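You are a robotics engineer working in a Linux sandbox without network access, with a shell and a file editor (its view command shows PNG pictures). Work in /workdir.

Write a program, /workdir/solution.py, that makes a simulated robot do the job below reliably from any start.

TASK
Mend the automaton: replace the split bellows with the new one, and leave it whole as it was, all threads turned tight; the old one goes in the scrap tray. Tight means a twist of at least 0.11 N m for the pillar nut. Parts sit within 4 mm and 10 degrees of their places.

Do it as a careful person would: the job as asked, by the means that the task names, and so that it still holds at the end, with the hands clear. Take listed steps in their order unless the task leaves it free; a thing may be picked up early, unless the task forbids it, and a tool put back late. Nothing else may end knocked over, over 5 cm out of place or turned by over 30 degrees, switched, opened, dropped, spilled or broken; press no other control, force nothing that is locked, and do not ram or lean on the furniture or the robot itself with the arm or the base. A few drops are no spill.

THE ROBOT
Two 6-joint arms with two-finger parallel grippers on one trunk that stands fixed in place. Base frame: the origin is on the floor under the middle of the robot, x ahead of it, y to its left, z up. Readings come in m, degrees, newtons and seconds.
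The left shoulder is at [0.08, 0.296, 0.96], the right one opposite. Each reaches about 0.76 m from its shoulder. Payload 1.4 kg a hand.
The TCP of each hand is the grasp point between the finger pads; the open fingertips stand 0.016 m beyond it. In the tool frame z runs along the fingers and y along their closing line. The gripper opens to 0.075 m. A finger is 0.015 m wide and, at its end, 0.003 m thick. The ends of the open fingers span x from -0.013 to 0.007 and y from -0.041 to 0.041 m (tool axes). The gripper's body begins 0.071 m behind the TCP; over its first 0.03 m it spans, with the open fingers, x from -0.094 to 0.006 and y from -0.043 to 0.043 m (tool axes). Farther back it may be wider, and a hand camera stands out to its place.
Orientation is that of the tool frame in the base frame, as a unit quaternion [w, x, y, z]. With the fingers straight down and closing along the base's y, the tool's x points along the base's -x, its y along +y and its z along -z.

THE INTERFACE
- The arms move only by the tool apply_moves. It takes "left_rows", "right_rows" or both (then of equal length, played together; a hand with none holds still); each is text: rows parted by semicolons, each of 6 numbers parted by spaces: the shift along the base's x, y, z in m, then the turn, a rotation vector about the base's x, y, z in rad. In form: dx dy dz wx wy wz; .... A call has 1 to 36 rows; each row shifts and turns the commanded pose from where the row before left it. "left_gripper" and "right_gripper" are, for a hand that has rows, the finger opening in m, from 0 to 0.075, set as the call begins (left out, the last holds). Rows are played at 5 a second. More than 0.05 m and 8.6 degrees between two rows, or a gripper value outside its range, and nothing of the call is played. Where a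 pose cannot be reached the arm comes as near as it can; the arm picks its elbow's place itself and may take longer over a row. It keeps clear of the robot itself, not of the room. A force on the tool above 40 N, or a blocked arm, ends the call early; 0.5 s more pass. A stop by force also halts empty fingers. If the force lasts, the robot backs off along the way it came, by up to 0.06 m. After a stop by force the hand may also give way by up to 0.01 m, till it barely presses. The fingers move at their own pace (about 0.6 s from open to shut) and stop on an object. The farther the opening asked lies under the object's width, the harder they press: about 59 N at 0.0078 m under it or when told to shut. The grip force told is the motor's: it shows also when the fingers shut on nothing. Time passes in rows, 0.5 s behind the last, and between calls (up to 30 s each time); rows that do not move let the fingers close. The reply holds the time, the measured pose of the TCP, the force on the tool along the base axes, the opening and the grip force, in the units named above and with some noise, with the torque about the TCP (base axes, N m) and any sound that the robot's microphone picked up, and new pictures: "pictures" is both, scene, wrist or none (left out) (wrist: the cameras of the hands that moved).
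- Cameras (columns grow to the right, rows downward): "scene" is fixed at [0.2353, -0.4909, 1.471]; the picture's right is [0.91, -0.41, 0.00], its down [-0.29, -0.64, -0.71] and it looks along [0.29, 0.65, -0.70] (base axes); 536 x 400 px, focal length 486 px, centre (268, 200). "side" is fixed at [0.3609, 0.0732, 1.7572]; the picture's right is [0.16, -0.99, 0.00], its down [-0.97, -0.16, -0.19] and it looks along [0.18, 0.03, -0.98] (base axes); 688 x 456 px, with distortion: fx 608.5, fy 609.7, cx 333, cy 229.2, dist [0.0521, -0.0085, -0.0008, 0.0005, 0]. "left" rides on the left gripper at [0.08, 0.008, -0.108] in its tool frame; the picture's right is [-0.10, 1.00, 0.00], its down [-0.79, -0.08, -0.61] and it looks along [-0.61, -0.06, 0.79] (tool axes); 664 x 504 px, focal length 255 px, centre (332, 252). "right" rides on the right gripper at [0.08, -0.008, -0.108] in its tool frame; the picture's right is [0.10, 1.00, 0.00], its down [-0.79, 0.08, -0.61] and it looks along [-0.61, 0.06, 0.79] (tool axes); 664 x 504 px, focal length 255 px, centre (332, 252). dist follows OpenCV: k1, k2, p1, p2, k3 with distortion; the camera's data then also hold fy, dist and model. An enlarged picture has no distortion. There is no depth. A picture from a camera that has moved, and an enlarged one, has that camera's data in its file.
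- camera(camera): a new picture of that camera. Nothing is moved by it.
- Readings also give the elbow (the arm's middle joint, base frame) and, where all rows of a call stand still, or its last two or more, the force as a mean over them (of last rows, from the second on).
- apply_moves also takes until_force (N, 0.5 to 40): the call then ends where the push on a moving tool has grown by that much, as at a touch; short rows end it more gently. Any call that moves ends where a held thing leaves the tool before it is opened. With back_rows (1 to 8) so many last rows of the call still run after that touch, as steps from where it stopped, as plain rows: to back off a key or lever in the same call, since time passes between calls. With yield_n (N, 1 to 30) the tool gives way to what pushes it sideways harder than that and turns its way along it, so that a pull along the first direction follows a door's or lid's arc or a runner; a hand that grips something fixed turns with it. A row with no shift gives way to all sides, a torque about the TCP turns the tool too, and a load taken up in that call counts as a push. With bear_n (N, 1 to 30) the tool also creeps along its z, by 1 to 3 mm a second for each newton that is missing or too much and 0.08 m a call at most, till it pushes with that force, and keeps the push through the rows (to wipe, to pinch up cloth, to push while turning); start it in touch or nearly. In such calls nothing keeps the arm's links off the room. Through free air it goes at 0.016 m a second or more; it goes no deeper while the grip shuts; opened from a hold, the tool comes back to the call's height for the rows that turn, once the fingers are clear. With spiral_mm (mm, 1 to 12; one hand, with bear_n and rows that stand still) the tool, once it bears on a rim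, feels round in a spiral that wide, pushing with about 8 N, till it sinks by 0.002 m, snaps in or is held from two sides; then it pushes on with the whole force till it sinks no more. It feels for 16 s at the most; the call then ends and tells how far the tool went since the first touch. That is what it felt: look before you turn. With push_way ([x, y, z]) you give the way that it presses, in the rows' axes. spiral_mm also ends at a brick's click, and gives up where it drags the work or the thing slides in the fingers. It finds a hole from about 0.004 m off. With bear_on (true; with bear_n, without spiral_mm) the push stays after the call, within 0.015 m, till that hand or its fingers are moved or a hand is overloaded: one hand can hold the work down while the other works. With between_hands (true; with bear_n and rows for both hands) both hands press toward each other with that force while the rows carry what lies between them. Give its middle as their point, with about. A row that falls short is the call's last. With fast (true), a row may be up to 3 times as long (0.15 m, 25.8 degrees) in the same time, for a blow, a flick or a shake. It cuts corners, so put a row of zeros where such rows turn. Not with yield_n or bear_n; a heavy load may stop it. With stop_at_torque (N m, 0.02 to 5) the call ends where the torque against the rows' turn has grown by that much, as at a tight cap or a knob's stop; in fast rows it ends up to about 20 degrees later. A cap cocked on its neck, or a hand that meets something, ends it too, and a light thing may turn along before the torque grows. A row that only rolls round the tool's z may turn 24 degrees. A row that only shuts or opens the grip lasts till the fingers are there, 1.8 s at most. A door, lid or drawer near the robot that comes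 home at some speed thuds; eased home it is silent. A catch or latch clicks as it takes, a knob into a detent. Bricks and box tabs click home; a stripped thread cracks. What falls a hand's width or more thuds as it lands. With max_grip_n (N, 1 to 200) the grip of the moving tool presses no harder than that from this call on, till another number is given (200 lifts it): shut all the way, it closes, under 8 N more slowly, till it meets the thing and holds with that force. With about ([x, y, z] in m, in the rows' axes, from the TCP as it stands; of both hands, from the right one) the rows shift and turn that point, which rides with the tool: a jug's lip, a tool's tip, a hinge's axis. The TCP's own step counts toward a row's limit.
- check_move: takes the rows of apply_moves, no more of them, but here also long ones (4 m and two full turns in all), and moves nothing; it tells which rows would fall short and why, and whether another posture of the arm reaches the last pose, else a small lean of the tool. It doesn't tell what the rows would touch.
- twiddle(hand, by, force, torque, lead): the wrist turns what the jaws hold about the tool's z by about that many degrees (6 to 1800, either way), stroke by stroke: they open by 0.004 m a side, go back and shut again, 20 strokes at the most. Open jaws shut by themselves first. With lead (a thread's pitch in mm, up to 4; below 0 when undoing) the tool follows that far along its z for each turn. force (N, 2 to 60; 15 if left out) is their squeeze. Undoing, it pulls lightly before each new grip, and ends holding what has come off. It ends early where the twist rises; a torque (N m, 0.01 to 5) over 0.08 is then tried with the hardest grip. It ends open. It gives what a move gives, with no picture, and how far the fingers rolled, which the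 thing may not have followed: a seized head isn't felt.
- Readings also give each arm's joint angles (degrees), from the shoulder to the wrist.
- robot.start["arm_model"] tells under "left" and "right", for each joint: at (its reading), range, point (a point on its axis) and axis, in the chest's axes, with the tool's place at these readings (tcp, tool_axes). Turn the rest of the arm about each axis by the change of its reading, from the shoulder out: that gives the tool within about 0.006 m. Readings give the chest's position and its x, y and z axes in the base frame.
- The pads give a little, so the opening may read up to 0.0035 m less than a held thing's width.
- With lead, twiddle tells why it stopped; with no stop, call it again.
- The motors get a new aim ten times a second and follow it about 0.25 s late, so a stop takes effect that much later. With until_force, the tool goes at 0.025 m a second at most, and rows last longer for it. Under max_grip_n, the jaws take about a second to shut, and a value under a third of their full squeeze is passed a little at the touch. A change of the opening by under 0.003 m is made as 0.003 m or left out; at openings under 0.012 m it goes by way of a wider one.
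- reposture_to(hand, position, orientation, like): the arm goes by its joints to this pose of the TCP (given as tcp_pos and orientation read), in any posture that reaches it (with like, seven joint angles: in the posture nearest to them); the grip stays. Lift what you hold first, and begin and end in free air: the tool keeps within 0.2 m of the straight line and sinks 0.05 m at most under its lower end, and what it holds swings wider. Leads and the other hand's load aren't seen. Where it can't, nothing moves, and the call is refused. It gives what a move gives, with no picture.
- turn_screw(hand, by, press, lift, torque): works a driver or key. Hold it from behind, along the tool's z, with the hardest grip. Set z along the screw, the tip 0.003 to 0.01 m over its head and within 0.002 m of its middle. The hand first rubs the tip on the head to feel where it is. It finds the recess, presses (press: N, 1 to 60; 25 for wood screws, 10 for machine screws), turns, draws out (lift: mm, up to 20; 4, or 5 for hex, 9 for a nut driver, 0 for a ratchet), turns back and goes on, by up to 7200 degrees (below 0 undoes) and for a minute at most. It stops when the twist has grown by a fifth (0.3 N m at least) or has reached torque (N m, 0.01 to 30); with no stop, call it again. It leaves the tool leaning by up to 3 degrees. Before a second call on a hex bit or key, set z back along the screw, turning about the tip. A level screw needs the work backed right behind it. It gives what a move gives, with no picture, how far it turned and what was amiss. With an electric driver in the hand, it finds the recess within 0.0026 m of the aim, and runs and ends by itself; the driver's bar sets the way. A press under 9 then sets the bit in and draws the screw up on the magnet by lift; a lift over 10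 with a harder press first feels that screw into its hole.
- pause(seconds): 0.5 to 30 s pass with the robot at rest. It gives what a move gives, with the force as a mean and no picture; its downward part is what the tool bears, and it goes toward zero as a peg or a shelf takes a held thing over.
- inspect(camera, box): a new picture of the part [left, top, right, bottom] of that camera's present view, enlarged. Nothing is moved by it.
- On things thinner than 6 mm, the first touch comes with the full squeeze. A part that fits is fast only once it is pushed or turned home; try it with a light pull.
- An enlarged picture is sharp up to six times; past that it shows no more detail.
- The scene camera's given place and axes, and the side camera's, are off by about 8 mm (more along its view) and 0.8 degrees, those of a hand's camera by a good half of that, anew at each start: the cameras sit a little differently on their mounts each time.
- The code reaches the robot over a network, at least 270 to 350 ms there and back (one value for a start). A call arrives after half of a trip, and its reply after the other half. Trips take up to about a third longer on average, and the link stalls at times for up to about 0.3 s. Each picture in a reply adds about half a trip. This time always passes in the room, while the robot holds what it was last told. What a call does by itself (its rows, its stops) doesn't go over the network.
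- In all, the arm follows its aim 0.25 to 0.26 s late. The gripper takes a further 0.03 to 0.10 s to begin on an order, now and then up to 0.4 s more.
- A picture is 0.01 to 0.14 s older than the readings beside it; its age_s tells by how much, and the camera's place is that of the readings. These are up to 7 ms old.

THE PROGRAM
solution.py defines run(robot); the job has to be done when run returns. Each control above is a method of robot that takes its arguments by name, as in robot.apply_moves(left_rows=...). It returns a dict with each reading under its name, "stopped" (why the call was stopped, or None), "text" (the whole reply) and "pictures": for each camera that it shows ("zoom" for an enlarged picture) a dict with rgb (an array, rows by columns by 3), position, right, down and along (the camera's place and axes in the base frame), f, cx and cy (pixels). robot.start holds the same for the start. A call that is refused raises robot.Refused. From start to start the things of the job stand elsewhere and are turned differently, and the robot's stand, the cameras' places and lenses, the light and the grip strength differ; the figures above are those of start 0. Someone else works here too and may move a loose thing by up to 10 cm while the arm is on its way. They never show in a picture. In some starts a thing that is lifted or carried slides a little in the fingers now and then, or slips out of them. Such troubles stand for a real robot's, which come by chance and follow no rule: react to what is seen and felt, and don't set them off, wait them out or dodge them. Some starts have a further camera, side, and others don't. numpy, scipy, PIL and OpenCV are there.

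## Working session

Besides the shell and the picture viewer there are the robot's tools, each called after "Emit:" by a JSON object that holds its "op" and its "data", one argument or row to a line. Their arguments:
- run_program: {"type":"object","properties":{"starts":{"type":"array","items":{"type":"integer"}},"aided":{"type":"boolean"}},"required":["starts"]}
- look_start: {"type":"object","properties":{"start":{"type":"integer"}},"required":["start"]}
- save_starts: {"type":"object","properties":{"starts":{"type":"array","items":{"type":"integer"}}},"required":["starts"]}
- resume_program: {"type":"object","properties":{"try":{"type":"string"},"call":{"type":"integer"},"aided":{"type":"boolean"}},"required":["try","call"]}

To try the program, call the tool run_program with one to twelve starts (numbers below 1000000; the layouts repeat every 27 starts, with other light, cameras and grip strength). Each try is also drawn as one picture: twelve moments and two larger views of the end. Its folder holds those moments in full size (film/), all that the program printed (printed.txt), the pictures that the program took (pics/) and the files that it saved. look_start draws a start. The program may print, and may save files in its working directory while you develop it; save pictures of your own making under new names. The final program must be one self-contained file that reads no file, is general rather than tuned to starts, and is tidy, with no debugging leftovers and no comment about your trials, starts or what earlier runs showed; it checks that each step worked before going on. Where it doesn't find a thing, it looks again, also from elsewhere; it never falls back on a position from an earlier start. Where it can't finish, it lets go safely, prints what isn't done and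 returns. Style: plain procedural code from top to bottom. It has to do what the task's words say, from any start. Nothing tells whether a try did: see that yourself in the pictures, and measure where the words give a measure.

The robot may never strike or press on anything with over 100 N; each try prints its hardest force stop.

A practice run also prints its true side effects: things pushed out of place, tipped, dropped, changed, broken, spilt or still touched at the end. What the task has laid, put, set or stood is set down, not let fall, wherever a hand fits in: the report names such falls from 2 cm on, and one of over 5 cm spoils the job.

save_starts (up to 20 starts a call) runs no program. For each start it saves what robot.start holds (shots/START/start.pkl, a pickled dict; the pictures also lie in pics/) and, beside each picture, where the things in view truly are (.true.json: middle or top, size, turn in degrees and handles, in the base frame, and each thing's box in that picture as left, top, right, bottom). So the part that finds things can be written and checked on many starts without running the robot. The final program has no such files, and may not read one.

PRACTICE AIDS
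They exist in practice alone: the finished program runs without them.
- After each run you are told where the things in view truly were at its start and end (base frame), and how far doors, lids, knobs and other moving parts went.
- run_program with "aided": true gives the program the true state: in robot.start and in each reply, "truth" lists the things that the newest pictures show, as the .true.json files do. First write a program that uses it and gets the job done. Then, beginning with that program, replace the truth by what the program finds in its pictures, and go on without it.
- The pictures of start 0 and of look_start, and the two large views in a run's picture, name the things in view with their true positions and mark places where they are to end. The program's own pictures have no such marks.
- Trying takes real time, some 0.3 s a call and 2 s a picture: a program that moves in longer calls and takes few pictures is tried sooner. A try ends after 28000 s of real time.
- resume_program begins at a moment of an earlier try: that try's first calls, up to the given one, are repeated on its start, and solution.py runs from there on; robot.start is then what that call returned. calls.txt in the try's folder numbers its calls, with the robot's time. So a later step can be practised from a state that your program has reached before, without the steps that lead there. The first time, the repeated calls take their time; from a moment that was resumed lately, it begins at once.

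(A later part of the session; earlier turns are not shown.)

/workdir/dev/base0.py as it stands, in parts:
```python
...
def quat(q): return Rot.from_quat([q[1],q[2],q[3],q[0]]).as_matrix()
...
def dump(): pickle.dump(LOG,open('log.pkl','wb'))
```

Emit:
{"op": "run_program", "data": {
  "starts": [0,8],
  "aided": true
}}

```text
start 0: the program ran to its end; ended at 58 s after 48 calls; force stops 0; side effects: none; picture: runs/004_start0/film.png
truly, at the start (base frame, m): great wheel middle [0.538, 0.17, 0.772], turned -90.0 degrees; song pinion middle [0.519, 0.138, 0.774], turned -90.0 degrees; new bellows middle [0.635, 0.173, 0.765], turned 129.0 degrees; top plate middle [0.53, 0.14, 0.809], turned -90.0 degrees; pillar nut middle [0.53, 0.202, 0.811], turned -90.0 degrees; pillar nut middle [0.53, 0.078, 0.811], turned -90.0 degrees; clockwork finch middle [0.531, 0.152, 0.837], turned -90.0 degrees; split bellows middle [0.53, 0.104, 0.789], turned -90.0 degrees; scrap top [0.476, -0.131, 0.744], turned -54.0 degrees; scrap tray middle [0.476, -0.131, 0.751], turned -54.0 degrees; movement bed middle [0.53, 0.14, 0.779], turned -90.0 degrees; finch rest middle [0.554, 0.423, 0.749], turned -87.0 degrees
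truly, at the end (base frame, m): great wheel middle [0.538, 0.17, 0.772], turned -90.0 degrees; song pinion middle [0.519, 0.138, 0.774], turned -90.0 degrees; new bellows middle [0.635, 0.173, 0.765], turned 129.0 degrees; top plate middle [0.53, 0.14, 0.809], turned -90.0 degrees; pillar nut middle [0.53, 0.202, 0.811], turned -90.0 degrees; pillar nut middle [0.53, 0.078, 0.811], turned -90.0 degrees; clockwork finch middle [0.531, 0.152, 0.837], turned -90.0 degrees; split bellows middle [0.53, 0.104, 0.789], turned -90.0 degrees; scrap top [0.476, -0.131, 0.744], turned -54.0 degrees; movement bed middle [0.53, 0.14, 0.779], turned -90.0 degrees; scrap tray middle [0.476, -0.131, 0.751], turned -54.0 degrees; finch rest middle [0.554, 0.423, 0.749], turned -87.0 degrees
.075 0.1 None
((-0.02, 0, 0.17), -45, 20) 9.2 [0.5008, 0.1398, 0.9074] [0.22, 0.37, 0.898, -0.093] [17.8, 30.9, 0.0, 82.9, 41.3, 77.6, -24.3] F [1.5, -0.7, -0.5] [0.01, 0.02, 0.04] 0.075 0.0 None
((-0.02, 0, 0.17), 30, 20) 13.7 [0.5011, 0.142, 0.9094] [0.234, -0.25, 0.938, 0.057] [23.4, 34.5, 0.0, 76.0, 51.4, 111.7, 49.8] F [-2.2, 0.8, -0.4] [-0.03, -0.01, -0.02] 0.075 0.0 None
((-0.02, 0, 0.17), 0, 40) 17.3 [0.5006, 0.1409, 0.9076] [0.403, -0.001, 0.915, -0.002] [24.5, 17.9, 0.0, 110.9, 6.2, 107.7, 17.2] F [2.8, -1.5, -0.4] [0.02, 0.03, 0.04] 0.075 0.1 None
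((-0.02, 0, 0.17), -80, 20) 22.0 [0.5004, 0.1403, 0.911] [0.185, 0.623, 0.745, -0.155] [15.7, 37.8, 0.0, 70.0, 59.2, 65.1, -61.3] F [-2.2, -0.3, -0.7] [0.01, -0.03, 0.02] 0.075 0.1 None
((-0.05, 0.0, 0.17), 60, 20) 28.4 [0.4701, 0.1413, 0.909] [0.208, -0.486, 0.84, 0.118] [26.1, 37.4, 0.0, 70.7, 69.7, 117.6, 85.7] F [-2.6, 0.5, -0.3] [-0.04, 0.02, -0.01] 0.075 0.1 None
((-0.09, 0, 0.17), 0, 25) 32.4 [0.4306, 0.14, 0.9079] [0.281, -0.001, 0.96, -0.001] [26.6, 13.2, 0.0, 109.4, 27.6, 103.9, 23.0] F [1.8, -0.8, 0.9] [0.01, 0.02, -0.01] 0.075 0.0 None
((-0.1, 0, 0.08), 0, 25) 35.6 [0.422, 0.1418, 0.82] [0.283, -0.001, 0.959, -0.003] [27.0, 20.8, 0.0, 122.1, 7.0, 104.0, 23.3] F [1.0, -1.0, 1.5] [0.02, 0.06, -0.02] 0.075 0.0 None
((-0.1, 0, 0.08), 0, 45) 38.5 [0.4223, 0.1408, 0.8201] [0.447, -0.004, 0.895, -0.003] [31.8, 18.0, 0.0, 141.0, -27.5, 114.8, 21.0] F [-0.1, -0.2, 0.2] [-0.04, 0.04, 0.01] 0.075 0.0 None
((-0.1, -0.04, 0.06), 0, 45) 41.2 [0.4193, 0.1021, 0.7991] [0.443, 0.0, 0.897, -0.001] [37.9, 25.2, 0.0, 135.9, -27.0, 119.1, 25.3] F [-0.5, 1.7, -0.9] [-0.02, 0.0, -0.02] 0.075 0.1 None
((-0.1, -0.04, 0.17), 0, 25) 44.4 [0.4185, 0.1025, 0.9066] [0.281, 0.002, 0.96, -0.001] [32.8, 15.2, 0.0, 106.9, 29.5, 106.8, 28.3] F [0.5, 0.4, -0.9] [0.02, -0.02, 0.02] 0.075 0.1 None
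grip 47.4 [0.4185, 0.1025, 0.9066] [0.281, 0.002, 0.96, -0.001] [32.8, 15.2, 0.0, 106.9, 29.5, 106.8, 28.3] F [-0.7, -0.2, -0.8] [0.02, -0.02, 0.0] 0.075 0.0 None
grip 50.7 [0.4191, 0.1021, 0.9082] [0.281, 0.003, 0.96, -0.002] [32.8, 15.2, 0.0, 106.5, 29.8, 106.8, 28.2] F [-1.0, 0.9, -0.5] [-0.02, -0.01, 0.0] 0.05 0.1 None
grip 53.7 [0.4197, 0.1022, 0.909] [0.282, 0.0, 0.96, -0.002] [32.8, 15.2, 0.0, 106.3, 30.0, 106.9, 28.5] F [0.0, -0.5, -0.3] [0.01, 0.0, -0.04] 0.025 0.1 None
grip 56.8 [0.4198, 0.1024, 0.909] [0.282, 0.0, 0.96, -0.001] [32.7, 15.2, 0.0, 106.3, 30.0, 106.9, 28.4] F [-0.1, -1.5, 0.6] [-0.02, 0.0, 0.02] 0.0 45.9 None

start 8: the program ran to its end; ended at 44 s after 48 calls; force stops 0; side effects: none; picture: runs/004_start8/film.png
truly, at the start (base frame, m): great wheel middle [0.438, 0.12, 0.772], turned -90.0 degrees; song pinion middle [0.419, 0.088, 0.774], turned -90.0 degrees; new bellows middle [0.504, 0.235, 0.765], turned 10.0 degrees; top plate middle [0.43, 0.09, 0.809], turned -90.0 degrees; pillar nut middle [0.43, 0.152, 0.811], turned -90.0 degrees; pillar nut middle [0.43, 0.028, 0.811], turned -90.0 degrees; clockwork finch middle [0.431, 0.102, 0.837], turned -90.0 degrees; split bellows middle [0.43, 0.054, 0.789], turned -90.0 degrees; scrap top [0.521, -0.211, 0.744], turned -66.0 degrees; finch rest middle [0.381, 0.249, 0.749], turned -121.0 degrees; movement bed middle [0.43, 0.09, 0.779], turned -90.0 degrees; scrap tray middle [0.521, -0.211, 0.751], turned -66.0 degrees
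truly, at the end (base frame, m): great wheel middle [0.438, 0.12, 0.772], turned -90.0 degrees; song pinion middle [0.419, 0.088, 0.774], turned -90.0 degrees; new bellows middle [0.504, 0.235, 0.765], turned 10.0 degrees; top plate middle [0.43, 0.09, 0.809], turned -90.0 degrees; pillar nut middle [0.43, 0.152, 0.811], turned -90.0 degrees; pillar nut middle [0.43, 0.028, 0.811], turned -90.0 degrees; clockwork finch middle [0.431, 0.102, 0.837], turned -90.0 degrees; split bellows middle [0.43, 0.054, 0.789], turned -90.0 degrees; scrap top [0.521, -0.211, 0.744], turned -66.0 degrees; movement bed middle [0.43, 0.09, 0.779], turned -90.0 degrees; finch rest middle [0.381, 0.249, 0.749], turned -121.0 degrees; automaton leaflet middle [0.756, 0.154, 0.873], turned -90.0 degrees; scrap tray middle [0.521, -0.211, 0.751], turned -66.0 degrees
e
((-0.02, 0, 0.17), -45, 20) 9.1 [0.4115, 0.0919, 0.9077] [0.158, 0.374, 0.911, -0.064] [30.2, 23.2, 0.0, 92.9, 44.9, 85.2, -13.7] F [3.2, -0.9, -0.3] [-0.01, 0.01, 0.03] 0.0751 0.0 None
((-0.02, 0, 0.17), 30, 20) 13.6 [0.4103, 0.09, 0.9107] [0.169, -0.253, 0.952, 0.041] [32.8, 26.6, 0.0, 86.5, 57.0, 107.4, 61.0] F [-1.7, 1.7, -0.5] [-0.05, -0.02, -0.01] 0.0751 0.0 None
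((-0.02, 0, 0.17), 0, 40) 15.7 [0.4104, 0.0896, 0.9082] [0.177, -0.238, 0.954, 0.042] [33.2, 26.3, 0.0, 87.6, 55.4, 108.2, 59.5] F [7.5, -3.9, 0.3] [-0.1, 0.07, 0.03] 0.0751 0.1 None
((-0.02, 0, 0.17), -80, 20) 18.3 [0.411, 0.0912, 0.9112] [0.16, -0.064, 0.984, 0.047] [33.2, 27.8, 0.0, 84.8, 55.7, 105.3, 39.0] F [-2.0, 2.1, -0.8] [-0.02, -0.03, 0.0] 0.0751 0.0 None
((-0.05, 0.0, 0.17), 60, 20) 20.3 [0.411, 0.0912, 0.9112] [0.16, -0.064, 0.984, 0.047] [33.2, 27.8, 0.0, 84.8, 55.7, 105.3, 39.0] F [-2.1, 2.3, -0.5] [0.0, -0.04, 0.03] 0.0751 0.1 None
((-0.09, 0, 0.17), 0, 25) 22.5 [0.411, 0.0912, 0.9112] [0.16, -0.064, 0.984, 0.047] [33.2, 27.8, 0.0, 84.8, 55.7, 105.3, 39.0] F [-1.8, 2.0, -0.9] [-0.02, -0.04, 0.06] 0.0751 0.1 None
((-0.1, 0, 0.08), 0, 25) 24.5 [0.411, 0.0912, 0.9112] [0.16, -0.064, 0.984, 0.047] [33.2, 27.8, 0.0, 84.8, 55.7, 105.3, 39.0] F [-1.7, 1.0, 0.7] [0.01, -0.05, -0.01] 0.0751 0.0 None
((-0.1, 0, 0.08), 0, 45) 26.5 [0.411, 0.0912, 0.9112] [0.16, -0.064, 0.984, 0.047] [33.2, 27.8, 0.0, 84.8, 55.7, 105.3, 39.0] F [-0.8, 1.5, -1.0] [0.01, -0.02, 0.01] 0.0751 0.0 None
((-0.1, -0.04, 0.06), 0, 45) 28.6 [0.411, 0.0912, 0.9112] [0.16, -0.064, 0.984, 0.047] [33.2, 27.8, 0.0, 84.8, 55.7, 105.3, 39.0] F [-1.8, 0.2, -0.2] [0.03, -0.03, 0.07] 0.0751 0.0 None
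((-0.1, -0.04, 0.17), 0, 25) 31.0 [0.4198, 0.0835, 0.9762] [0.076, -0.058, 0.995, 0.037] [30.8, 39.8, 0.0, 50.8, 84.6, 98.4, 37.1] F [-10.1, 4.7, -6.1] [-0.14, -0.36, 0.05] 0.0751 0.1 None
grip 33.8 [0.4199, 0.0834, 0.9765] [0.077, -0.058, 0.995, 0.037] [30.8, 39.7, 0.0, 50.8, 84.5, 98.5, 37.1] F [-3.8, 2.4, -2.2] [-0.18, -0.32, 0.02] 0.0751 0.1 None
grip 36.9 [0.4208, 0.0831, 0.9767] [0.078, -0.058, 0.995, 0.036] [30.8, 39.8, 0.0, 50.6, 84.5, 98.5, 37.1] F [-2.8, 2.1, -1.5] [-0.19, -0.34, 0.06] 0.05 0.0 None
grip 39.9 [0.4215, 0.0831, 0.9761] [0.078, -0.058, 0.995, 0.036] [30.7, 40.0, 0.0, 50.4, 84.5, 98.5, 37.1] F [-1.2, 2.1, -1.8] [-0.16, -0.3, 0.0] 0.0252 0.0 None
grip 42.9 [0.421, 0.0835, 0.9753] [0.076, -0.058, 0.995, 0.038] [30.7, 40.0, 0.0, 50.6, 84.5, 98.5, 37.1] F [-0.3, 0.1, -0.7] [-0.16, -0.28, -0.01] 0.0 39.5 None
```

```bash
cd /workdir; ls runs/004_start0 runs/004_start8; cat > dev/mont.py <<'EOF'
import pickle,sys,numpy as np,cv2
def mont(ims,out,cols=3,w=None):
    if w: ims=[cv2.resize(i,(w,int(w*504/664)),interpolation=cv2.INTER_AREA) for i in ims]
    while len(ims)%cols: ims.append(np.zeros_like(ims[0]))
    cv2.imwrite(out,np.vstack([np.hstack(ims[i:i+cols]) for i in range(0,len(ims),cols)]))
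if __name__=='__main__':
    L=pickle.load(open(sys.argv[1]+'/log.pkl','rb'))
    idx=eval(sys.argv[2]); ims=[]
    for i in idx:
        im=L[i]['pic']['rgb'][:,:,::-1].copy(); im=cv2.resize(im,(664,504)); cv2.putText(im,'%d %s'%(i,L[i]['tag']),(5,20),0,0.6,(0,255,0),2); ims.append(im)
    mont(ims,'dev/out.png',int(sys.argv[3]) if len(sys.argv)>3 else 3,int(sys.argv[4]) if len(sys.argv)>4 else None)
EOF
python3 dev/mont.py runs/004_start0 "[1,9,11,13,19,21]"; python3 -c "
import pickle
L=pickle.load(open('runs/004_start8/log.pkl','rb'))
print(L[10]['read']['text'][-500:])"
```

```text
runs/004_start0:
calls.txt
film
film.png
log.pkl
pics
printed.txt
solution.py

runs/004_start8:
calls.txt
film
film.png
log.pkl
pics
printed.txt
solution.py
rm; short by 0.001 m and 7.0 degrees)
right_tcp_pos: [0.2693, -0.0419, 0.9809]
right_orientation: [-0.001, 0.0, 1.0, 0.002]
right_force: [0.3, -0.7, -0.8]
right_torque: [0.0, 0.01, -0.02]
right_finger_gap: 0.0751
right_grasp_force: 0.0
right_joint angles: [45.4, 19.8, 0.0, 81.0, 79.1, 89.8, 45.5]
right_elbow: [0.1371, -0.222, 1.208]
left joints allow a turn about the tool's z of: [0.0, -80.0]
chest position: [0.0001, 0.0001, 0.9602]
chest axes: [[1.0, 0.0, 0.0], [0.0, 1.0, 0.0], [0.0, 0.0, 1.0]]
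```

View /workdir/dev/out.png

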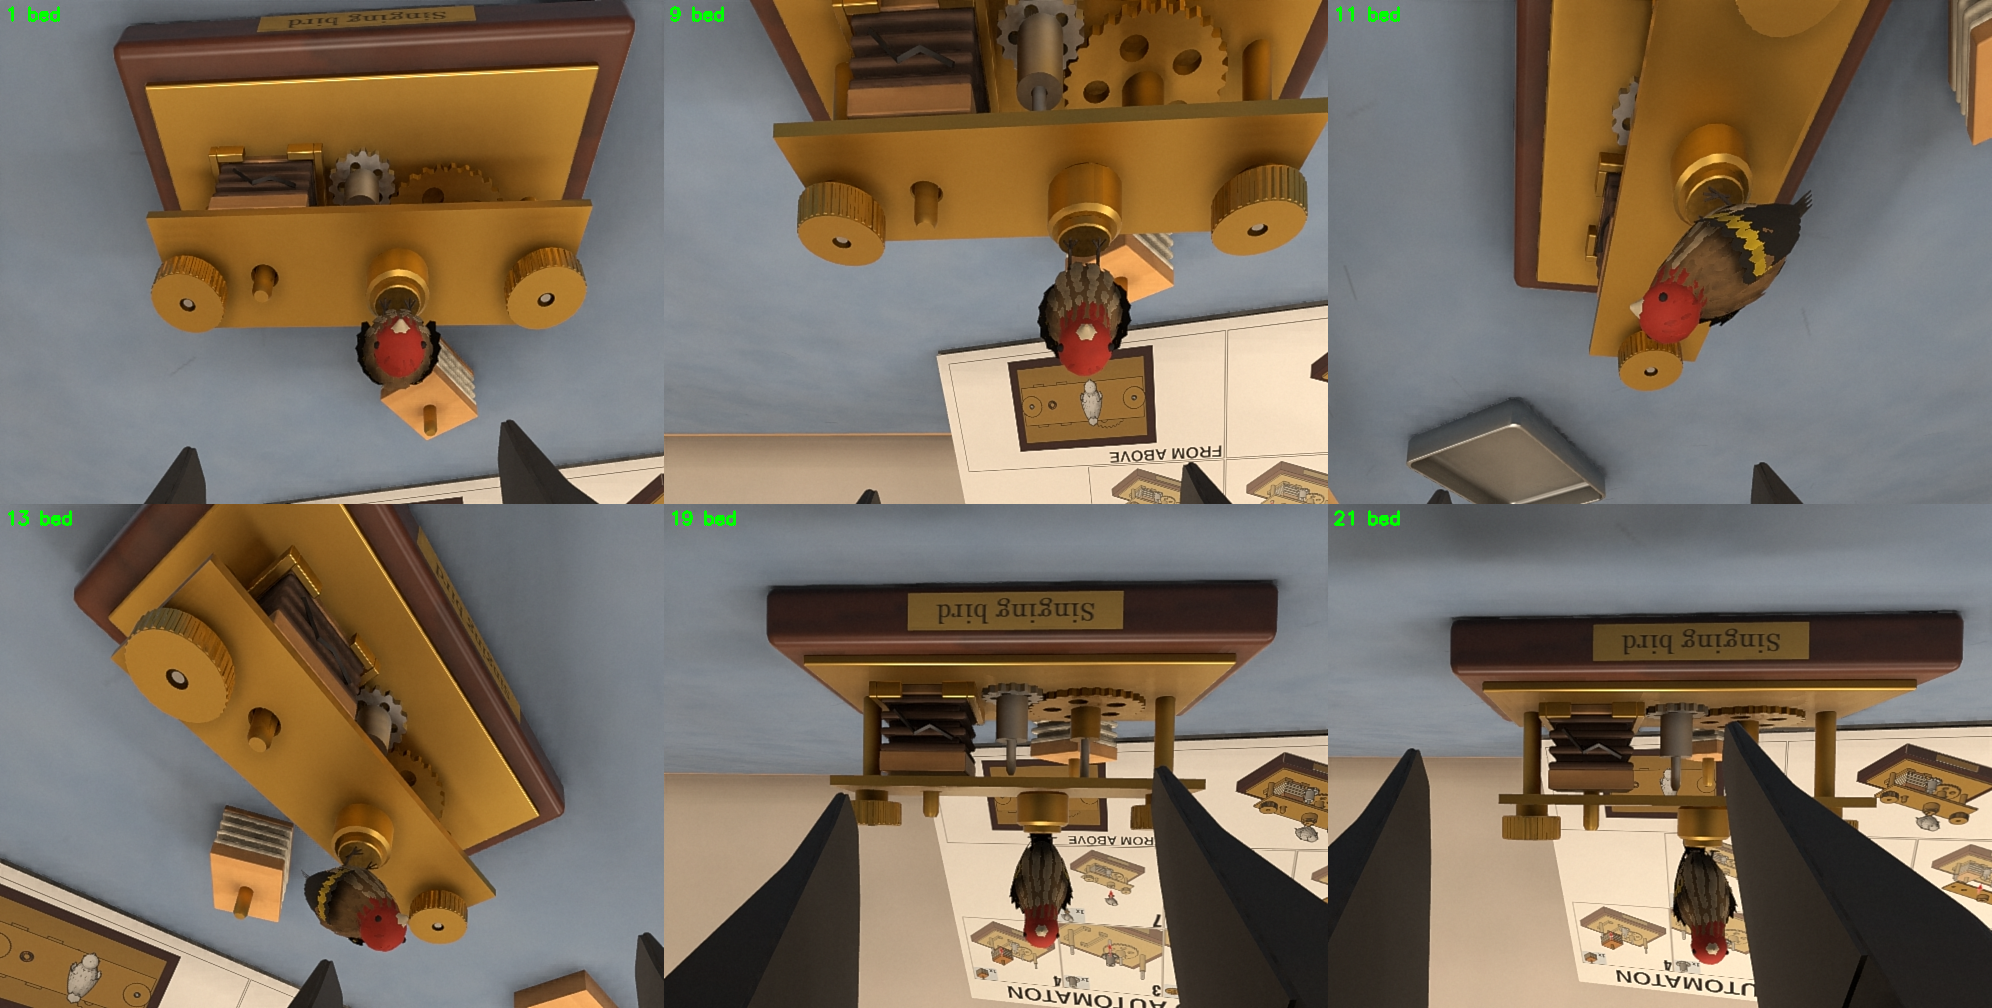

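```bash
cd /workdir; python3 dev/mont.py runs/004_start0 "[24,25,28,29,30,31]"
```

```text
(no output)
```

View /workdir/dev/out.png

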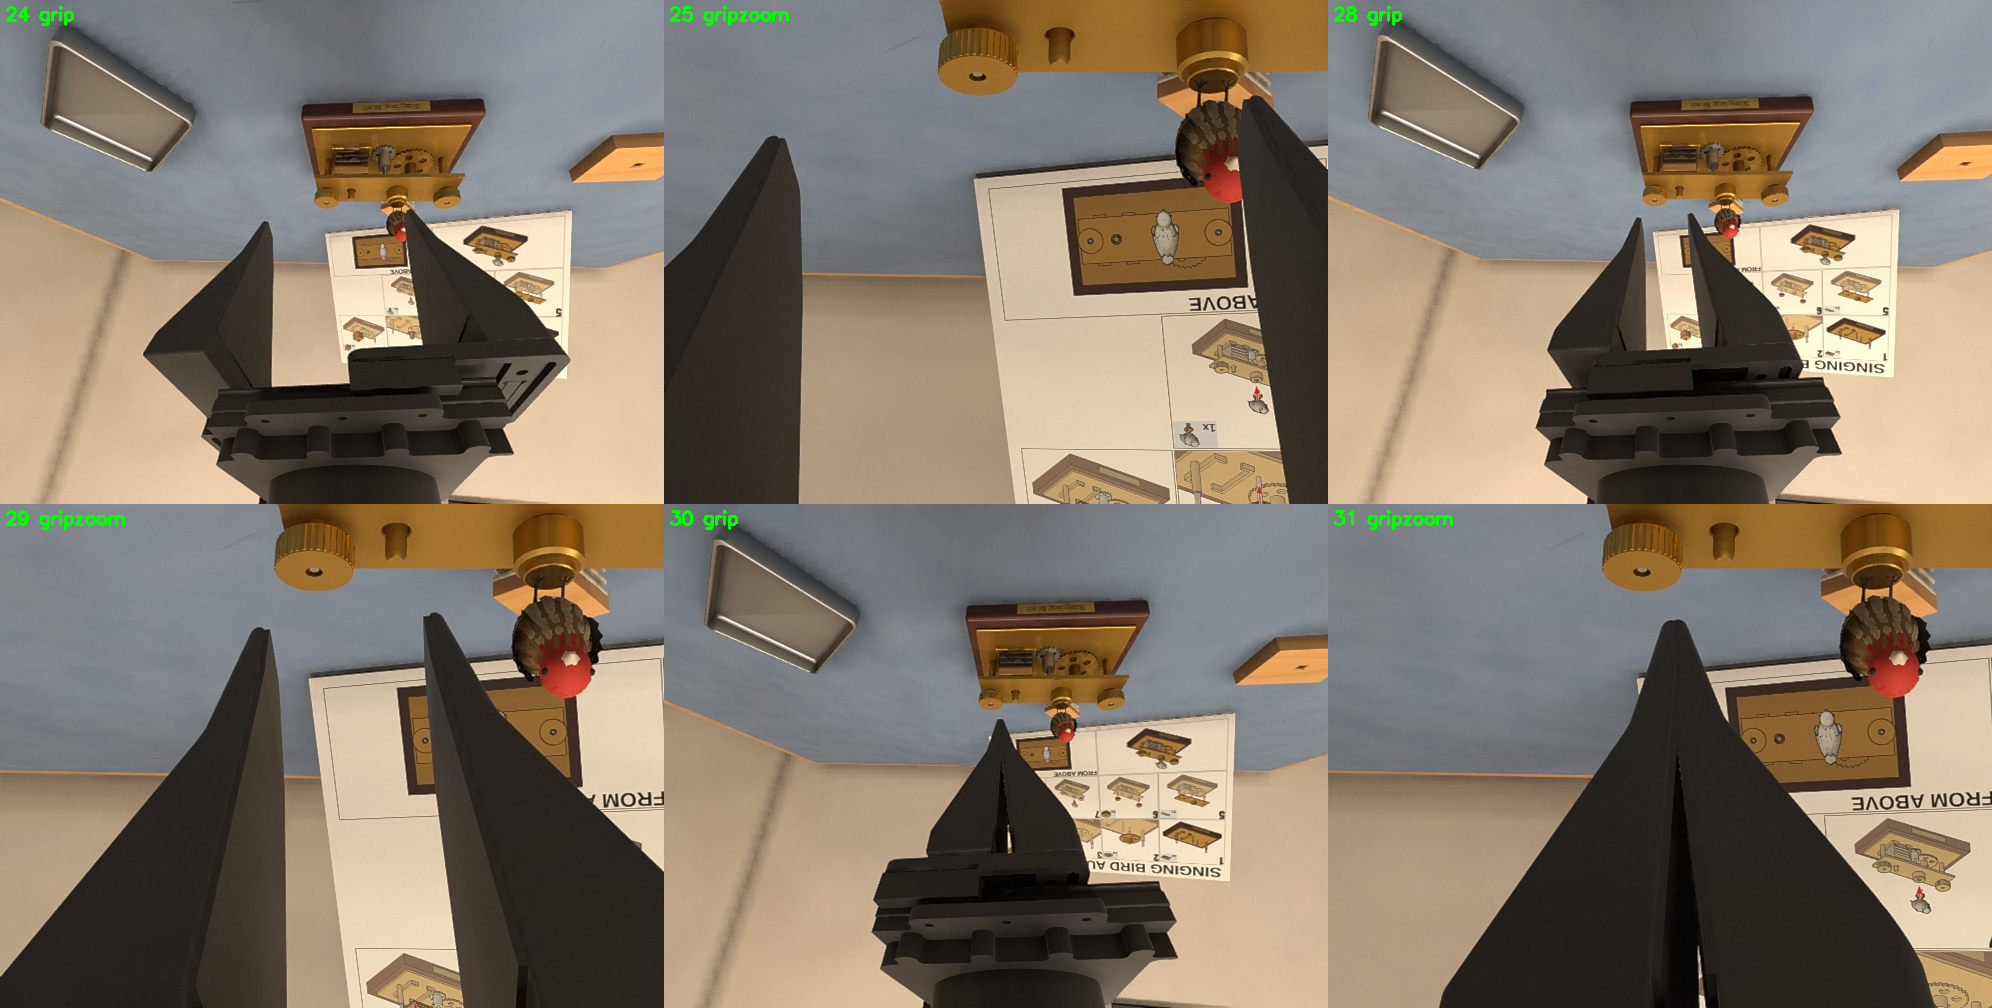

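```bash
cd /workdir; cat > /tmp/col.py <<'EOF'
import pickle,numpy as np,cv2
L=pickle.load(open('runs/004_start0/log.pkl','rb'))
def at(i,x,y,n):
    v=L[i]['pic']['rgb'][y-2:y+3,x-2:x+3].reshape(-1,3).mean(0)+10
    print('%-14s'%n,np.round(v-10),np.round([np.log(v[0]/v[1]),np.log(v[1]/v[2]),np.log(v.mean()/100)],2))
at(1,60,300,'table');at(1,330,60,'woodtop');at(1,180,35,'woodside');at(1,350,110,'floor');at(1,330,270,'plate');at(1,175,315,'nuttop');at(1,185,268,'nutside');at(1,330,207,'plateside');at(1,410,400,'bellowtop');at(1,455,370,'bellowside');at(1,530,480,'finger');at(1,400,355,'head');at(1,362,190,'steel');at(1,188,304,'stud');at(1,265,197,'oldtop side');at(1,240,180,'old folds');at(1,398,265,'boss side');at(1,330,17,'label')
at(24,120,100,'tray');at(24,640,150,'rest');at(24,100,300,'wall');at(24,450,300,'leaflet')
import json
print('table colours')
for s in range(20):
    st=pickle.load(open(f'shots/{s}/start.pkl','rb')); out=''
    for c in ('left','right','scene'):
        im=st['pictures'][c]['rgb'].astype(float)+10
        a=np.log(im[...,0]/im[...,1]); b=np.log(im[...,1]/im[...,2]); m=(a+b<0.0)&(im.mean(2)>50)
        out+='  %s %5.2f %5.2f %4.0f (%2d%%)'%(c,np.median(a[m]),np.median(b[m]),np.median(im.mean(2)[m]),100*m.mean())
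        if c!='scene':
            v=im[440:480,280:380].reshape(-1,3).mean(0); out+=' f[%5.2f %5.2f %3.0f]'%(np.log(v[0]/v[1]),np.log(v[1]/v[2]),v.mean())
    print(s,out)
EOF
python3 /tmp/col.py
```

```text
table          [130. 135. 142.] [-0.04 -0.04  0.38]
woodtop        [85. 58. 46.] [ 0.34  0.2  -0.31]
woodside       [60. 49. 49.] [ 0.17  0.01 -0.47]
floor          [155. 108.  41.] [0.34 0.83 0.11]
plate          [151. 101.  36.] [0.37 0.89 0.06]
nuttop         [159. 109.  39.] [0.35 0.88 0.12]
nutside        [135.  81.  18.] [ 0.46  1.19 -0.13]
plateside      [109.  68.  20.] [ 0.42  0.95 -0.28]
bellowtop      [215. 148.  79.] [0.35 0.57 0.45]
bellowside     [161. 142. 113.] [0.12 0.21 0.4 ]
finger         [51. 46. 41.] [ 0.08  0.1  -0.59]
head           [155.  48.  33.] [ 1.06  0.29 -0.12]
steel          [127. 104.  75.] [0.19 0.28 0.11]
stud           [142. 122. 101.] [0.14 0.17 0.27]
oldtop side    [127.  83.  46.] [ 0.39  0.51 -0.05]
old folds      [43. 29. 20.] [ 0.31  0.26 -0.9 ]
boss side      [141.  82.  10.] [ 0.5   1.53 -0.14]
label          [102.  78.  41.] [ 0.25  0.54 -0.18]
tray           [138. 121. 100.] [0.12 0.18 0.26]
rest           [255. 183. 104.] [0.31 0.53 0.65]
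wall           [185. 160. 130.] [0.14 0.2  0.52]
leaflet        [52. 45. 37.] [ 0.12  0.15 -0.6 ]
table colours
0   left -0.04 -0.04  144 (32%) f[ 0.10  0.12  56]  right -0.05 -0.04  142 (26%) f[ 0.10  0.14  51]  scene -0.06 -0.06  150 (35%)
1   left -0.03 -0.02  108 (48%) f[ 0.12  0.16  43]  right -0.09 -0.05  101 (44%) f[ 0.05  0.12  49]  scene -0.08 -0.07  103 (27%)
2   left -0.06 -0.04  123 (50%) f[ 0.08  0.12  49]  right -0.04 -0.02  109 (38%) f[ 0.10  0.14  45]  scene -0.04 -0.03  111 (37%)
3   left -0.11 -0.03  119 (48%) f[ 0.03  0.13  38]  right -0.01  0.00  125 (18%) f[ 0.13  0.17  48]  scene -0.06 -0.03  130 (31%)
4   left -0.08 -0.04  112 (30%) f[ 0.07  0.12  40]  right -0.04 -0.01  103 (26%) f[ 0.13  0.18  37]  scene -0.06 -0.03  109 (24%)
5   left -0.13 -0.14  128 (39%) f[ 0.01  0.03  50]  right -0.09 -0.11  126 (32%) f[ 0.06  0.06  49]  scene -0.08 -0.09  110 (38%)
6   left -0.04 -0.05  129 (46%) f[ 0.11  0.12  50]  right -0.05 -0.04  103 (37%) f[ 0.09  0.13  46]  scene -0.05 -0.04  145 (43%)
7   left -0.06 -0.07  134 (23%) f[ 0.09  0.09  47]  right -0.09 -0.08  113 (26%) f[ 0.05  0.09  39]  scene -0.07 -0.07  123 (25%)
8   left -0.05 -0.06  126 (46%) f[ 0.09  0.10  55]  right -0.07 -0.07  116 (40%) f[ 0.09  0.12  53]  scene -0.03 -0.05  130 (27%)
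9   left -0.09 -0.06  124 (34%) f[ 0.05  0.10  50]  right  0.02 -0.03  128 (18%) f[ 0.18  0.16  48]  scene -0.12 -0.08  113 (33%)
10   left -0.08 -0.10  139 (41%) f[ 0.06  0.07  52]  right -0.03 -0.06  139 (39%) f[ 0.12  0.13  55]  scene -0.08 -0.10  132 (29%)
11   left -0.08 -0.07  135 (28%) f[ 0.07  0.12  47]  right -0.10 -0.07  132 (23%) f[ 0.06  0.13  46]  scene -0.07 -0.07  118 (28%)
12   left -0.05 -0.07  110 (30%) f[ 0.09  0.10  41]  right -0.06 -0.08  119 (25%) f[ 0.08  0.09  41]  scene -0.05 -0.08  110 (25%)
13   left -0.04 -0.07  114 (52%) f[ 0.10  0.09  51]  right -0.07 -0.07  131 (39%) f[ 0.07  0.10  51]  scene -0.05 -0.08  120 (22%)
14   left -0.06 -0.06  127 (31%) f[ 0.09  0.12  48]  right -0.07 -0.05  121 (26%) f[ 0.08  0.12  46]  scene -0.07 -0.05  152 (40%)
15   left -0.09 -0.06  135 (46%) f[ 0.05  0.11  51]  right -0.09 -0.07  124 (47%) f[ 0.06  0.10  47]  scene -0.03 -0.03  139 (32%)
16   left -0.05 -0.08  125 (37%) f[ 0.09  0.09  43]  right -0.07 -0.04  109 (36%) f[ 0.07  0.12  45]  scene -0.04 -0.05  119 (27%)
17   left -0.06 -0.06  124 (37%) f[ 0.08  0.11  50]  right -0.03 -0.03  113 (32%) f[ 0.11  0.15  45]  scene -0.05 -0.04  108 (36%)
18   left -0.04 -0.06  156 (25%) f[ 0.10  0.11  54]  right -0.07 -0.07  154 (32%) f[ 0.08  0.11  54]  scene -0.07 -0.08  140 (32%)
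19   left -0.03 -0.04  121 (36%) f[ 0.11  0.13  46]  right -0.06 -0.04  129 (38%) f[ 0.08  0.13  56]  scene -0.06 -0.05  109 (32%)
```

```bash
cd /workdir; cat > dev/vis0.py <<'EOF'
import numpy as np, cv2
from scipy.spatial import ConvexHull
from scipy.spatial.transform import Rotation as Rot
def rv(v): return Rot.from_rotvec(v).as_matrix()
def logr(R): return Rot.from_matrix(R).as_rotvec()
def frame(p=(0,0,0),R=np.eye(3)):
    T=np.eye(4); T[:3,:3]=R; T[:3,3]=p; return T
def inv(T): return frame(-T[:3,:3].T@T[:3,3],T[:3,:3].T)
def app(T,P): return np.asarray(P)@T[:3,:3].T+T[:3,3]
def step(x): return frame(x[:3],rv(x[3:]))
def unstep(T): return np.r_[T[:3,3],logr(T[:3,:3])]
def camframe(pic): return frame(pic['position'],Rot.from_matrix(np.array([pic['right'],pic['down'],pic['along']]).T).as_matrix())
def pix(pic,P): return P[...,:2]/np.maximum(P[...,2:],1e-3)*pic['f']+[pic['cx']-.5,pic['cy']-.5]
def rays(pic,U): return np.concatenate([(U-[pic['cx']-.5,pic['cy']-.5])/pic['f'],np.ones(U.shape[:-1]+(1,))],-1)
# colour: (top, side) in (log r/g, log g/b, log light)
TABLE=((-.05,-.05,.3),)*2
WOOD=((.32,.2,-.35),(.25,.1,-.5))
BRASS=((.35,.87,.1),(.43,1.05,-.2))
STEEL=((.15,.2,.2),(.18,.27,0))
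PINE=((.33,.55,.5),(.38,.55,.1))
FOLDS=((.12,.2,.1),)*2
OLD=((.3,.26,-.7),)*2
DARK=((.09,.11,-.7),)*2
def solid(points,colour,use=True):
    P=np.array(points,float); hull=ConvexHull(P)
    e=[(i,j,*np.delete(s,k)) for i,s in enumerate(hull.simplices) for k,j in enumerate(hull.neighbors[i]) if j>i and hull.equations[i,:3]@hull.equations[j,:3]<.9999]
    e=np.array(e)
    return dict(planes=np.unique(hull.equations.round(7),axis=0),ends=P[e[:,2:]],normals=hull.equations[e[:,:2],:3],colour=colour,use=use)
def box(x,y,z,colour,at=(0,0),use=True):
    return solid([(at[0]+a*x,at[1]+b*y,c) for a in(-1,1) for b in(-1,1) for c in z],colour,use)
def rod(r,z,colour,at=(0,0),use=True,n=32):
    r=np.broadcast_to(r,len(z)); a=np.arange(n)*2*np.pi/n
    return solid([(at[0]+q*np.cos(t),at[1]+q*np.sin(t),c) for t in a for q,c in zip(r,z)],colour,use)
def slab(x,y,z,r,colour):
    d=np.array([(np.cos(a)*np.cos(b),np.sin(a)*np.cos(b),np.sin(b)) for a in np.radians([0,30,60,90]) for b in np.radians([0,30,60,90])])
    c=np.array([x,y,(z[1]-z[0])/2])-r
    return solid([(c+r*v)*(a,b,s)+(0,0,np.mean(z)) for v in d for a in(-1,1) for b in(-1,1) for s in(-1,1)],colour)
def cast(world,D):
    """world: list of (solids,pose in camera). returns depth, colour, owner"""
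    depth=np.full(len(D),9.); col=np.tile(np.array(TABLE[0]),(len(D),1)); who=np.full(len(D),-1)
    for k,(solids,T) in enumerate(world):
        eye=inv(T)[:3,3]; d=D@T[:3,:3]
        for s in solids:
            n=s['planes'][:,:3]; den=d@n.T; den[np.abs(den)<1e-9]=1e-9
            t=-(n@eye+s['planes'][:,3])/den
            tin=np.where(den<0,t,-9); face=tin.argmax(1); t0=tin.max(1); t1=np.where(den>0,t,9).min(1)
            hit=(t0<t1)&(t0>0)&(t0<depth)
            depth[hit]=t0[hit]; who[hit]=k
            col[hit]=np.nan if s['colour'] is None else np.where(n[face[hit],2:]>.7,s['colour'][0],s['colour'][1])
    return depth,col,who
def outline(solids,T,gap):
    eye=inv(T)[:3,3]; P=[];A=[]
    for s in solids:
        if not s['use']: continue
        front=np.einsum('ijk,ik->ij',s['normals'],eye-s['ends'][:,0])>0
        sharp=np.einsum('ik,ik->i',s['normals'][:,0],s['normals'][:,1])<.6
        E=s['ends'][(front[:,0]!=front[:,1])|(front[:,0]&sharp)]
        if not len(E): continue
        v=E[:,1]-E[:,0]; l=np.linalg.norm(v,axis=1); c=np.cumsum(l)
        at=np.arange(gap/2,c[-1],gap); i=np.searchsorted(c,at)
        P.append(E[i,1]-v[i]*((c[i]-at)/l[i])[:,None]); A.append(v[i]/l[i,None])
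    return np.vstack(P),np.vstack(A)
def tone(pic):
    if 'tone' not in pic:
        v=np.log(cv2.GaussianBlur(pic['rgb'].astype(np.float32),(0,0),.8)+10)
        pic['tone']=np.dstack([v[...,0]-v[...,1],v[...,1]-v[...,2],np.log(np.exp(v).mean(2)/100)])
    return pic['tone']
WEIGHT=np.array([2.,1.,.7])
def sample(im,U): return cv2.remap(im,U[...,0].astype(np.float32),U[...,1].astype(np.float32),cv2.INTER_LINEAR,borderMode=cv2.BORDER_REPLICATE)
def probes(pic,solids,T,others,gap):
    P,A=outline(solids,T,gap)
    C=app(T,P); U=pix(pic,C); t=pix(pic,app(T,P+1e-4*A))-U
    N=t[:,::-1]*(1,-1)/np.maximum(np.linalg.norm(t,axis=1,keepdims=True),1e-9)
    h,w=pic['rgb'].shape[:2]
    ok=(C[:,2]>.02)&(U>4).all(1)&(U<(w-5,h-5)).all(1)
    P,C,U,N=P[ok],C[ok],U[ok],N[ok]
    world=[(solids,T)]+others
    d1,c1,_=cast(world,rays(pic,U+1.5*N)); d0,c0,_=cast(world,rays(pic,U-1.5*N)); dm,_,_=cast(world,rays(pic,U))
    diff=(c1-c0)*WEIGHT
    ok=(dm>C[:,2]-.0008)&(np.nan_to_num(np.linalg.norm(diff,axis=1))>.15)
    return P[ok],U[ok],N[ok],diff[ok]
def seek(pic,U,N,diff,reach):
    s=np.arange(-reach-2,reach+3)
    line=sample(tone(pic),U[:,None]+N[:,None]*s[:,None])*WEIGHT
    size=np.linalg.norm(diff,axis=1)
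    g=np.einsum('ijk,ik->ij',line[:,2:]-line[:,:-2],diff/size[:,None]**2)
    score=np.minimum(g[:,1:-1],.6)*np.exp(-.5*(s[2:-2]/reach)**2)*((g[:,1:-1]>=g[:,:-2])&(g[:,1:-1]>=g[:,2:]))
    k=score.argmax(1)+1; i=np.arange(len(U)); a,b,c=g[i,k-1],g[i,k],g[i,k+1]
    off=s[k+1]+np.clip(.5*(a-c)/np.minimum(a-2*b+c,-1e-6),-.5,.5)
    return off,(score.max(1)>.1)*np.minimum(size,.8)
def fit(pics,solids,T0,others,sigma,reach=(.006,.003,.0015,.0008),gap=.002,start=None):
    T=T0 if start is None else start
    for rr in reach:
        obs=[]
        for pic in pics:
            P,U,N,diff=probes(pic,solids,T,others(T),gap)
            if not len(P): continue
            scale=pic['f']/np.median(app(T,P)[:,2])
            off,w=seek(pic,U,N,diff,int(max(3,rr*scale)))
            obs.append((pic,P,U+N*off[:,None],N,w,max(.7,rr*scale/4)))
        def res(T): return np.concatenate([((pix(pic,app(T,P))-V)*N).sum(1)/c for pic,P,V,N,w,c in obs])
        w0=np.concatenate([o[4] for o in obs])
        for it in range(8):
            r=res(T); J=np.array([(res(T@step(e*1e-5))-r)/1e-5 for e in np.eye(6)]).T
            w=w0/(1+r*r)**(1 if it<3 else 1.5)*.3
            H=J.T@(J*w[:,None])+np.diag(1/np.square(sigma))
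            T=T@step(-np.linalg.solve(H,J.T@(w*r)+unstep(inv(T0)@T)/np.square(sigma)))
    r=res(T)
    return T,((w0>0)&(np.abs(r)<1.5)).mean(),len(r),obs
def shift_search(pic,solids,T,others,span,gap=.004):
    """best shift of the picture, as a turn of the camera"""
    best=(-1,T)
    im=cv2.GaussianBlur(tone(pic),(0,0),1.5)*WEIGHT.astype(np.float32)
    P,U,N,diff=probes(pic,solids,T,others(T),gap)
    size=np.linalg.norm(diff,axis=1); s=np.arange(-span,span+1,2.)
    G=np.stack(np.meshgrid(s,s),-1).reshape(-1,2); c=U.mean(0)
    for roll in np.radians([-4,0,4]):
        for z in(.94,1,1.06):
            V=(U-c)@(z*rv([0,0,roll])[:2,:2]).T+c
            a=V[:,None]+G
            g=np.einsum('ijk,ik->ij',sample(im,a+2*N[:,None])-sample(im,a-2*N[:,None]),diff/size[:,None]**2)
            sc=(np.clip(g,-.2,.5)*np.minimum(size,.8)[:,None]).sum(0)/np.minimum(size,.8).sum()
            if sc.max()>best[0]: best=(sc.max(),V+G[sc.argmax()])
    V=best[1]; T0=T
    for it in range(8):
        res=lambda T:(pix(pic,app(T,P))-V).ravel()
        r=res(T); J=np.array([(res(T@step(e*1e-5))-r)/1e-5 for e in np.eye(6)]).T
        T=T@step(-np.linalg.solve(J.T@J+1e-3*np.eye(6),J.T@r))
    return T,best[0]
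def draw(pic,world,obs=None,k=1):
    im=pic['rgb'][:,:,::-1].copy(); im=cv2.resize(im,None,fx=k,fy=k,interpolation=cv2.INTER_CUBIC)
    for solids,T in world:
        if not any(s['use'] for s in solids): continue
        P,A=outline(solids,T,.0008); C=app(T,P); U=pix(pic,C)
        ok=cast(world,rays(pic,U))[0]>C[:,2]-.0008
        for u in (U[ok]+.5)*k-.5:
            if 0<=u[0]<im.shape[1]-1 and 0<=u[1]<im.shape[0]-1: im[int(round(u[1])),int(round(u[0]))]=(0,255,0)
    return im
EOF
cat > dev/geo0.py <<'EOF'
from vis0 import *
G=dict(wx=.055,wy=.085,wz=.021,wr=.003,fx=.045,fy=.075,fz=.024,px=.023,py=.0725,p0=.06,p1=.064,br=.010,bz=.078,nr=.0125,n0=.069,n1=.079,ny=.062,pr=.004,cr=.007,lab=.035,l0=.004,l1=.016)
def whole(G=G):
    g=type('g',(),G)
    s=[slab(g.wx,g.wy,(0,g.wz),g.wr,WOOD),box(g.fx,g.fy,(g.wz,g.fz),BRASS),box(g.px,g.py,(g.p0,g.p1),BRASS),rod(g.br,(g.p1,g.bz),BRASS,(0,.012)),
       box(.0002,g.lab,(g.l0,g.l1),((.25,.54,-.18),)*2,(-g.wx,0))]
    for y in(-g.ny,g.ny):
        s+=[rod(g.nr,(g.n0,g.n1),BRASS,(0,y)),rod(g.cr,(g.p1,g.n0),BRASS,(0,y)),rod(g.pr,(g.fz,g.p0),BRASS,(0,y))]
    s+=[box(.026,.022,(.024,.058),None,(0,-.036),False),rod(.025,(.024,.04),None,(.008,.03),False),rod(.012,(.024,.045),None,(-.011,-.002),False),box(.028,.013,(.079,.128),None,(0,.012),False)]
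    return s
CAM={'left':(.08,.008,-.108),'right':(.08,-.008,-.108)}
def fingers(gap):
    out=[]
    for s in(-1,1):
        out.append(solid([(x,s*(gap/2+y),z) for x,y,z in[(.012,-.003,.022),(-.012,-.003,.022),(.012,.008,.022),(-.012,.008,.022),(.012,-.003,-.08),(.012,.03,-.08),(-.1,-.003,-.08),(-.1,.03,-.08)]],None,False))
    return out+[box(.06,.06,(-.13,-.066),None,(-.045,0),False)]
EOF
cat > /tmp/t1.py <<'EOF'
import sys,pickle,time; sys.path.insert(0,'dev')
from geo0 import *
from mont import mont
from base0 import quat
np.set_printoptions(precision=1,suppress=True,linewidth=200)
L=pickle.load(open('runs/004_start0/log.pkl','rb'))
B=frame((.53,.14,.74)); W=whole(); ims=[]; out=[]
for i in range(0,24,2):
    full,z=L[i]['pic'],L[i+1]['pic']; rd=L[i]['read']
    C=camframe(full); tool=frame(rd['left_tcp_pos'],quat(rd['left_orientation']))
    F=[(fingers(.075),inv(C)@tool)]
    t=time.time()
    T0=inv(C)@B
    T,sc=shift_search(full,W,T0,lambda T:F,40)
    T,q,n,obs=fit([full],W,T,lambda T:F,[.05]*3+[.3]*3)
    T,q,n,obs=fit([full,z],W,T,lambda T:F,[.05]*3+[.3]*3,reach=(.003,.0015,.0008))
    true=B@inv(T)@inv(C)@tool
    e=inv(tool)@true
    print(i,'%.2f %.2f'%(sc,q),n,'world',1000*(true[:3,3]-tool[:3,3]),np.degrees(logr(true[:3,:3]@tool[:3,:3].T)),'tool',1000*e[:3,3],np.degrees(logr(e[:3,:3])),'%.1fs'%(time.time()-t))
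    ims.append(draw(z,[(W,T)]+F)); out.append((full,z,T,F))
pickle.dump(out,open('/tmp/fit0.pkl','wb'))
mont([ims[k] for k in (0,4,6,9)],'dev/out.png',2)
EOF
python3 /tmp/t1.py
```

```text
0 0.35 0.70 1474 world [ 3.1 -1.8  1.5] [-5.1 -1.2  2. ] tool [-3.4 -1.8 -0.3] [ 4.1 -1.2 -3.7] 0.5s
2 0.44 0.64 1438 world [ 8.1 -6.5 -4.5] [-4.8 -1.1  3.2] tool [-7.4 -6.5  5.5] [ 4.3 -1.1 -3.8] 0.4s
4 0.38 0.70 1162 world [-2.9 -4.2  5. ] [-5.6 -0.6  0.8] tool [-3.1 -5.1 -4. ] [ 2.7 -4.4 -2.4] 0.4s
6 0.38 0.71 1330 world [3.2 1.6 0.9] [-5.4 -1.5  1.7] tool [-3.6 -0.3  0.9] [ 4.   1.3 -4.1] 0.4s
8 0.36 0.69 749 world [-0.1 -3.6  6.5] [-5.1 -1.3 -0.7] tool [-4.7 -3.7 -4.4] [ 4.  -1.3 -3.3] 0.3s
10 0.44 0.73 650 world [-3.7 -0.1  9.4] [-5.3  0.8  2.2] tool [-3.9 -3.7 -8.6] [ 0.5 -5.1 -2.8] 0.2s
12 0.35 0.70 1485 world [ 2.2  2.7 -2.3] [-4.6 -1.5  3.4] tool [-2.  -0.6  3.6] [ 1.6  3.2 -4.7] 0.5s
14 0.42 0.68 1658 world [ 2.2 -5.2  7.4] [-5.4  0.6  0.7] tool [-5.8 -5.2 -5. ] [ 4.2  0.6 -3.4] 0.5s
16 0.37 0.61 1175 world [-0.4 -7.   5.9] [-4.7 -0.4  2.5] tool [-2.9 -7.1 -5.1] [ 2.6 -0.4 -4.7] 0.4s
18 0.39 0.55 1587 world [-1.3 -5.2  8.9] [-4.6 -0.4  0.1] tool [-6.3 -5.3 -6.4] [ 2.7 -0.4 -3.8] 0.4s
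20 0.37 0.61 1536 world [-1.1 -3.4  6.3] [-5.1 -0.2 -0.6] tool [-4.3 -3.5 -4.7] [ 3.5 -0.2 -3.7] 0.4s
22 0.42 0.68 1751 world [-0.2 -4.7  6.2] [-5.6  0.8  0.3] tool [-3.2 -4.7 -5.4] [ 4.5  0.8 -3.2] 0.5s
```

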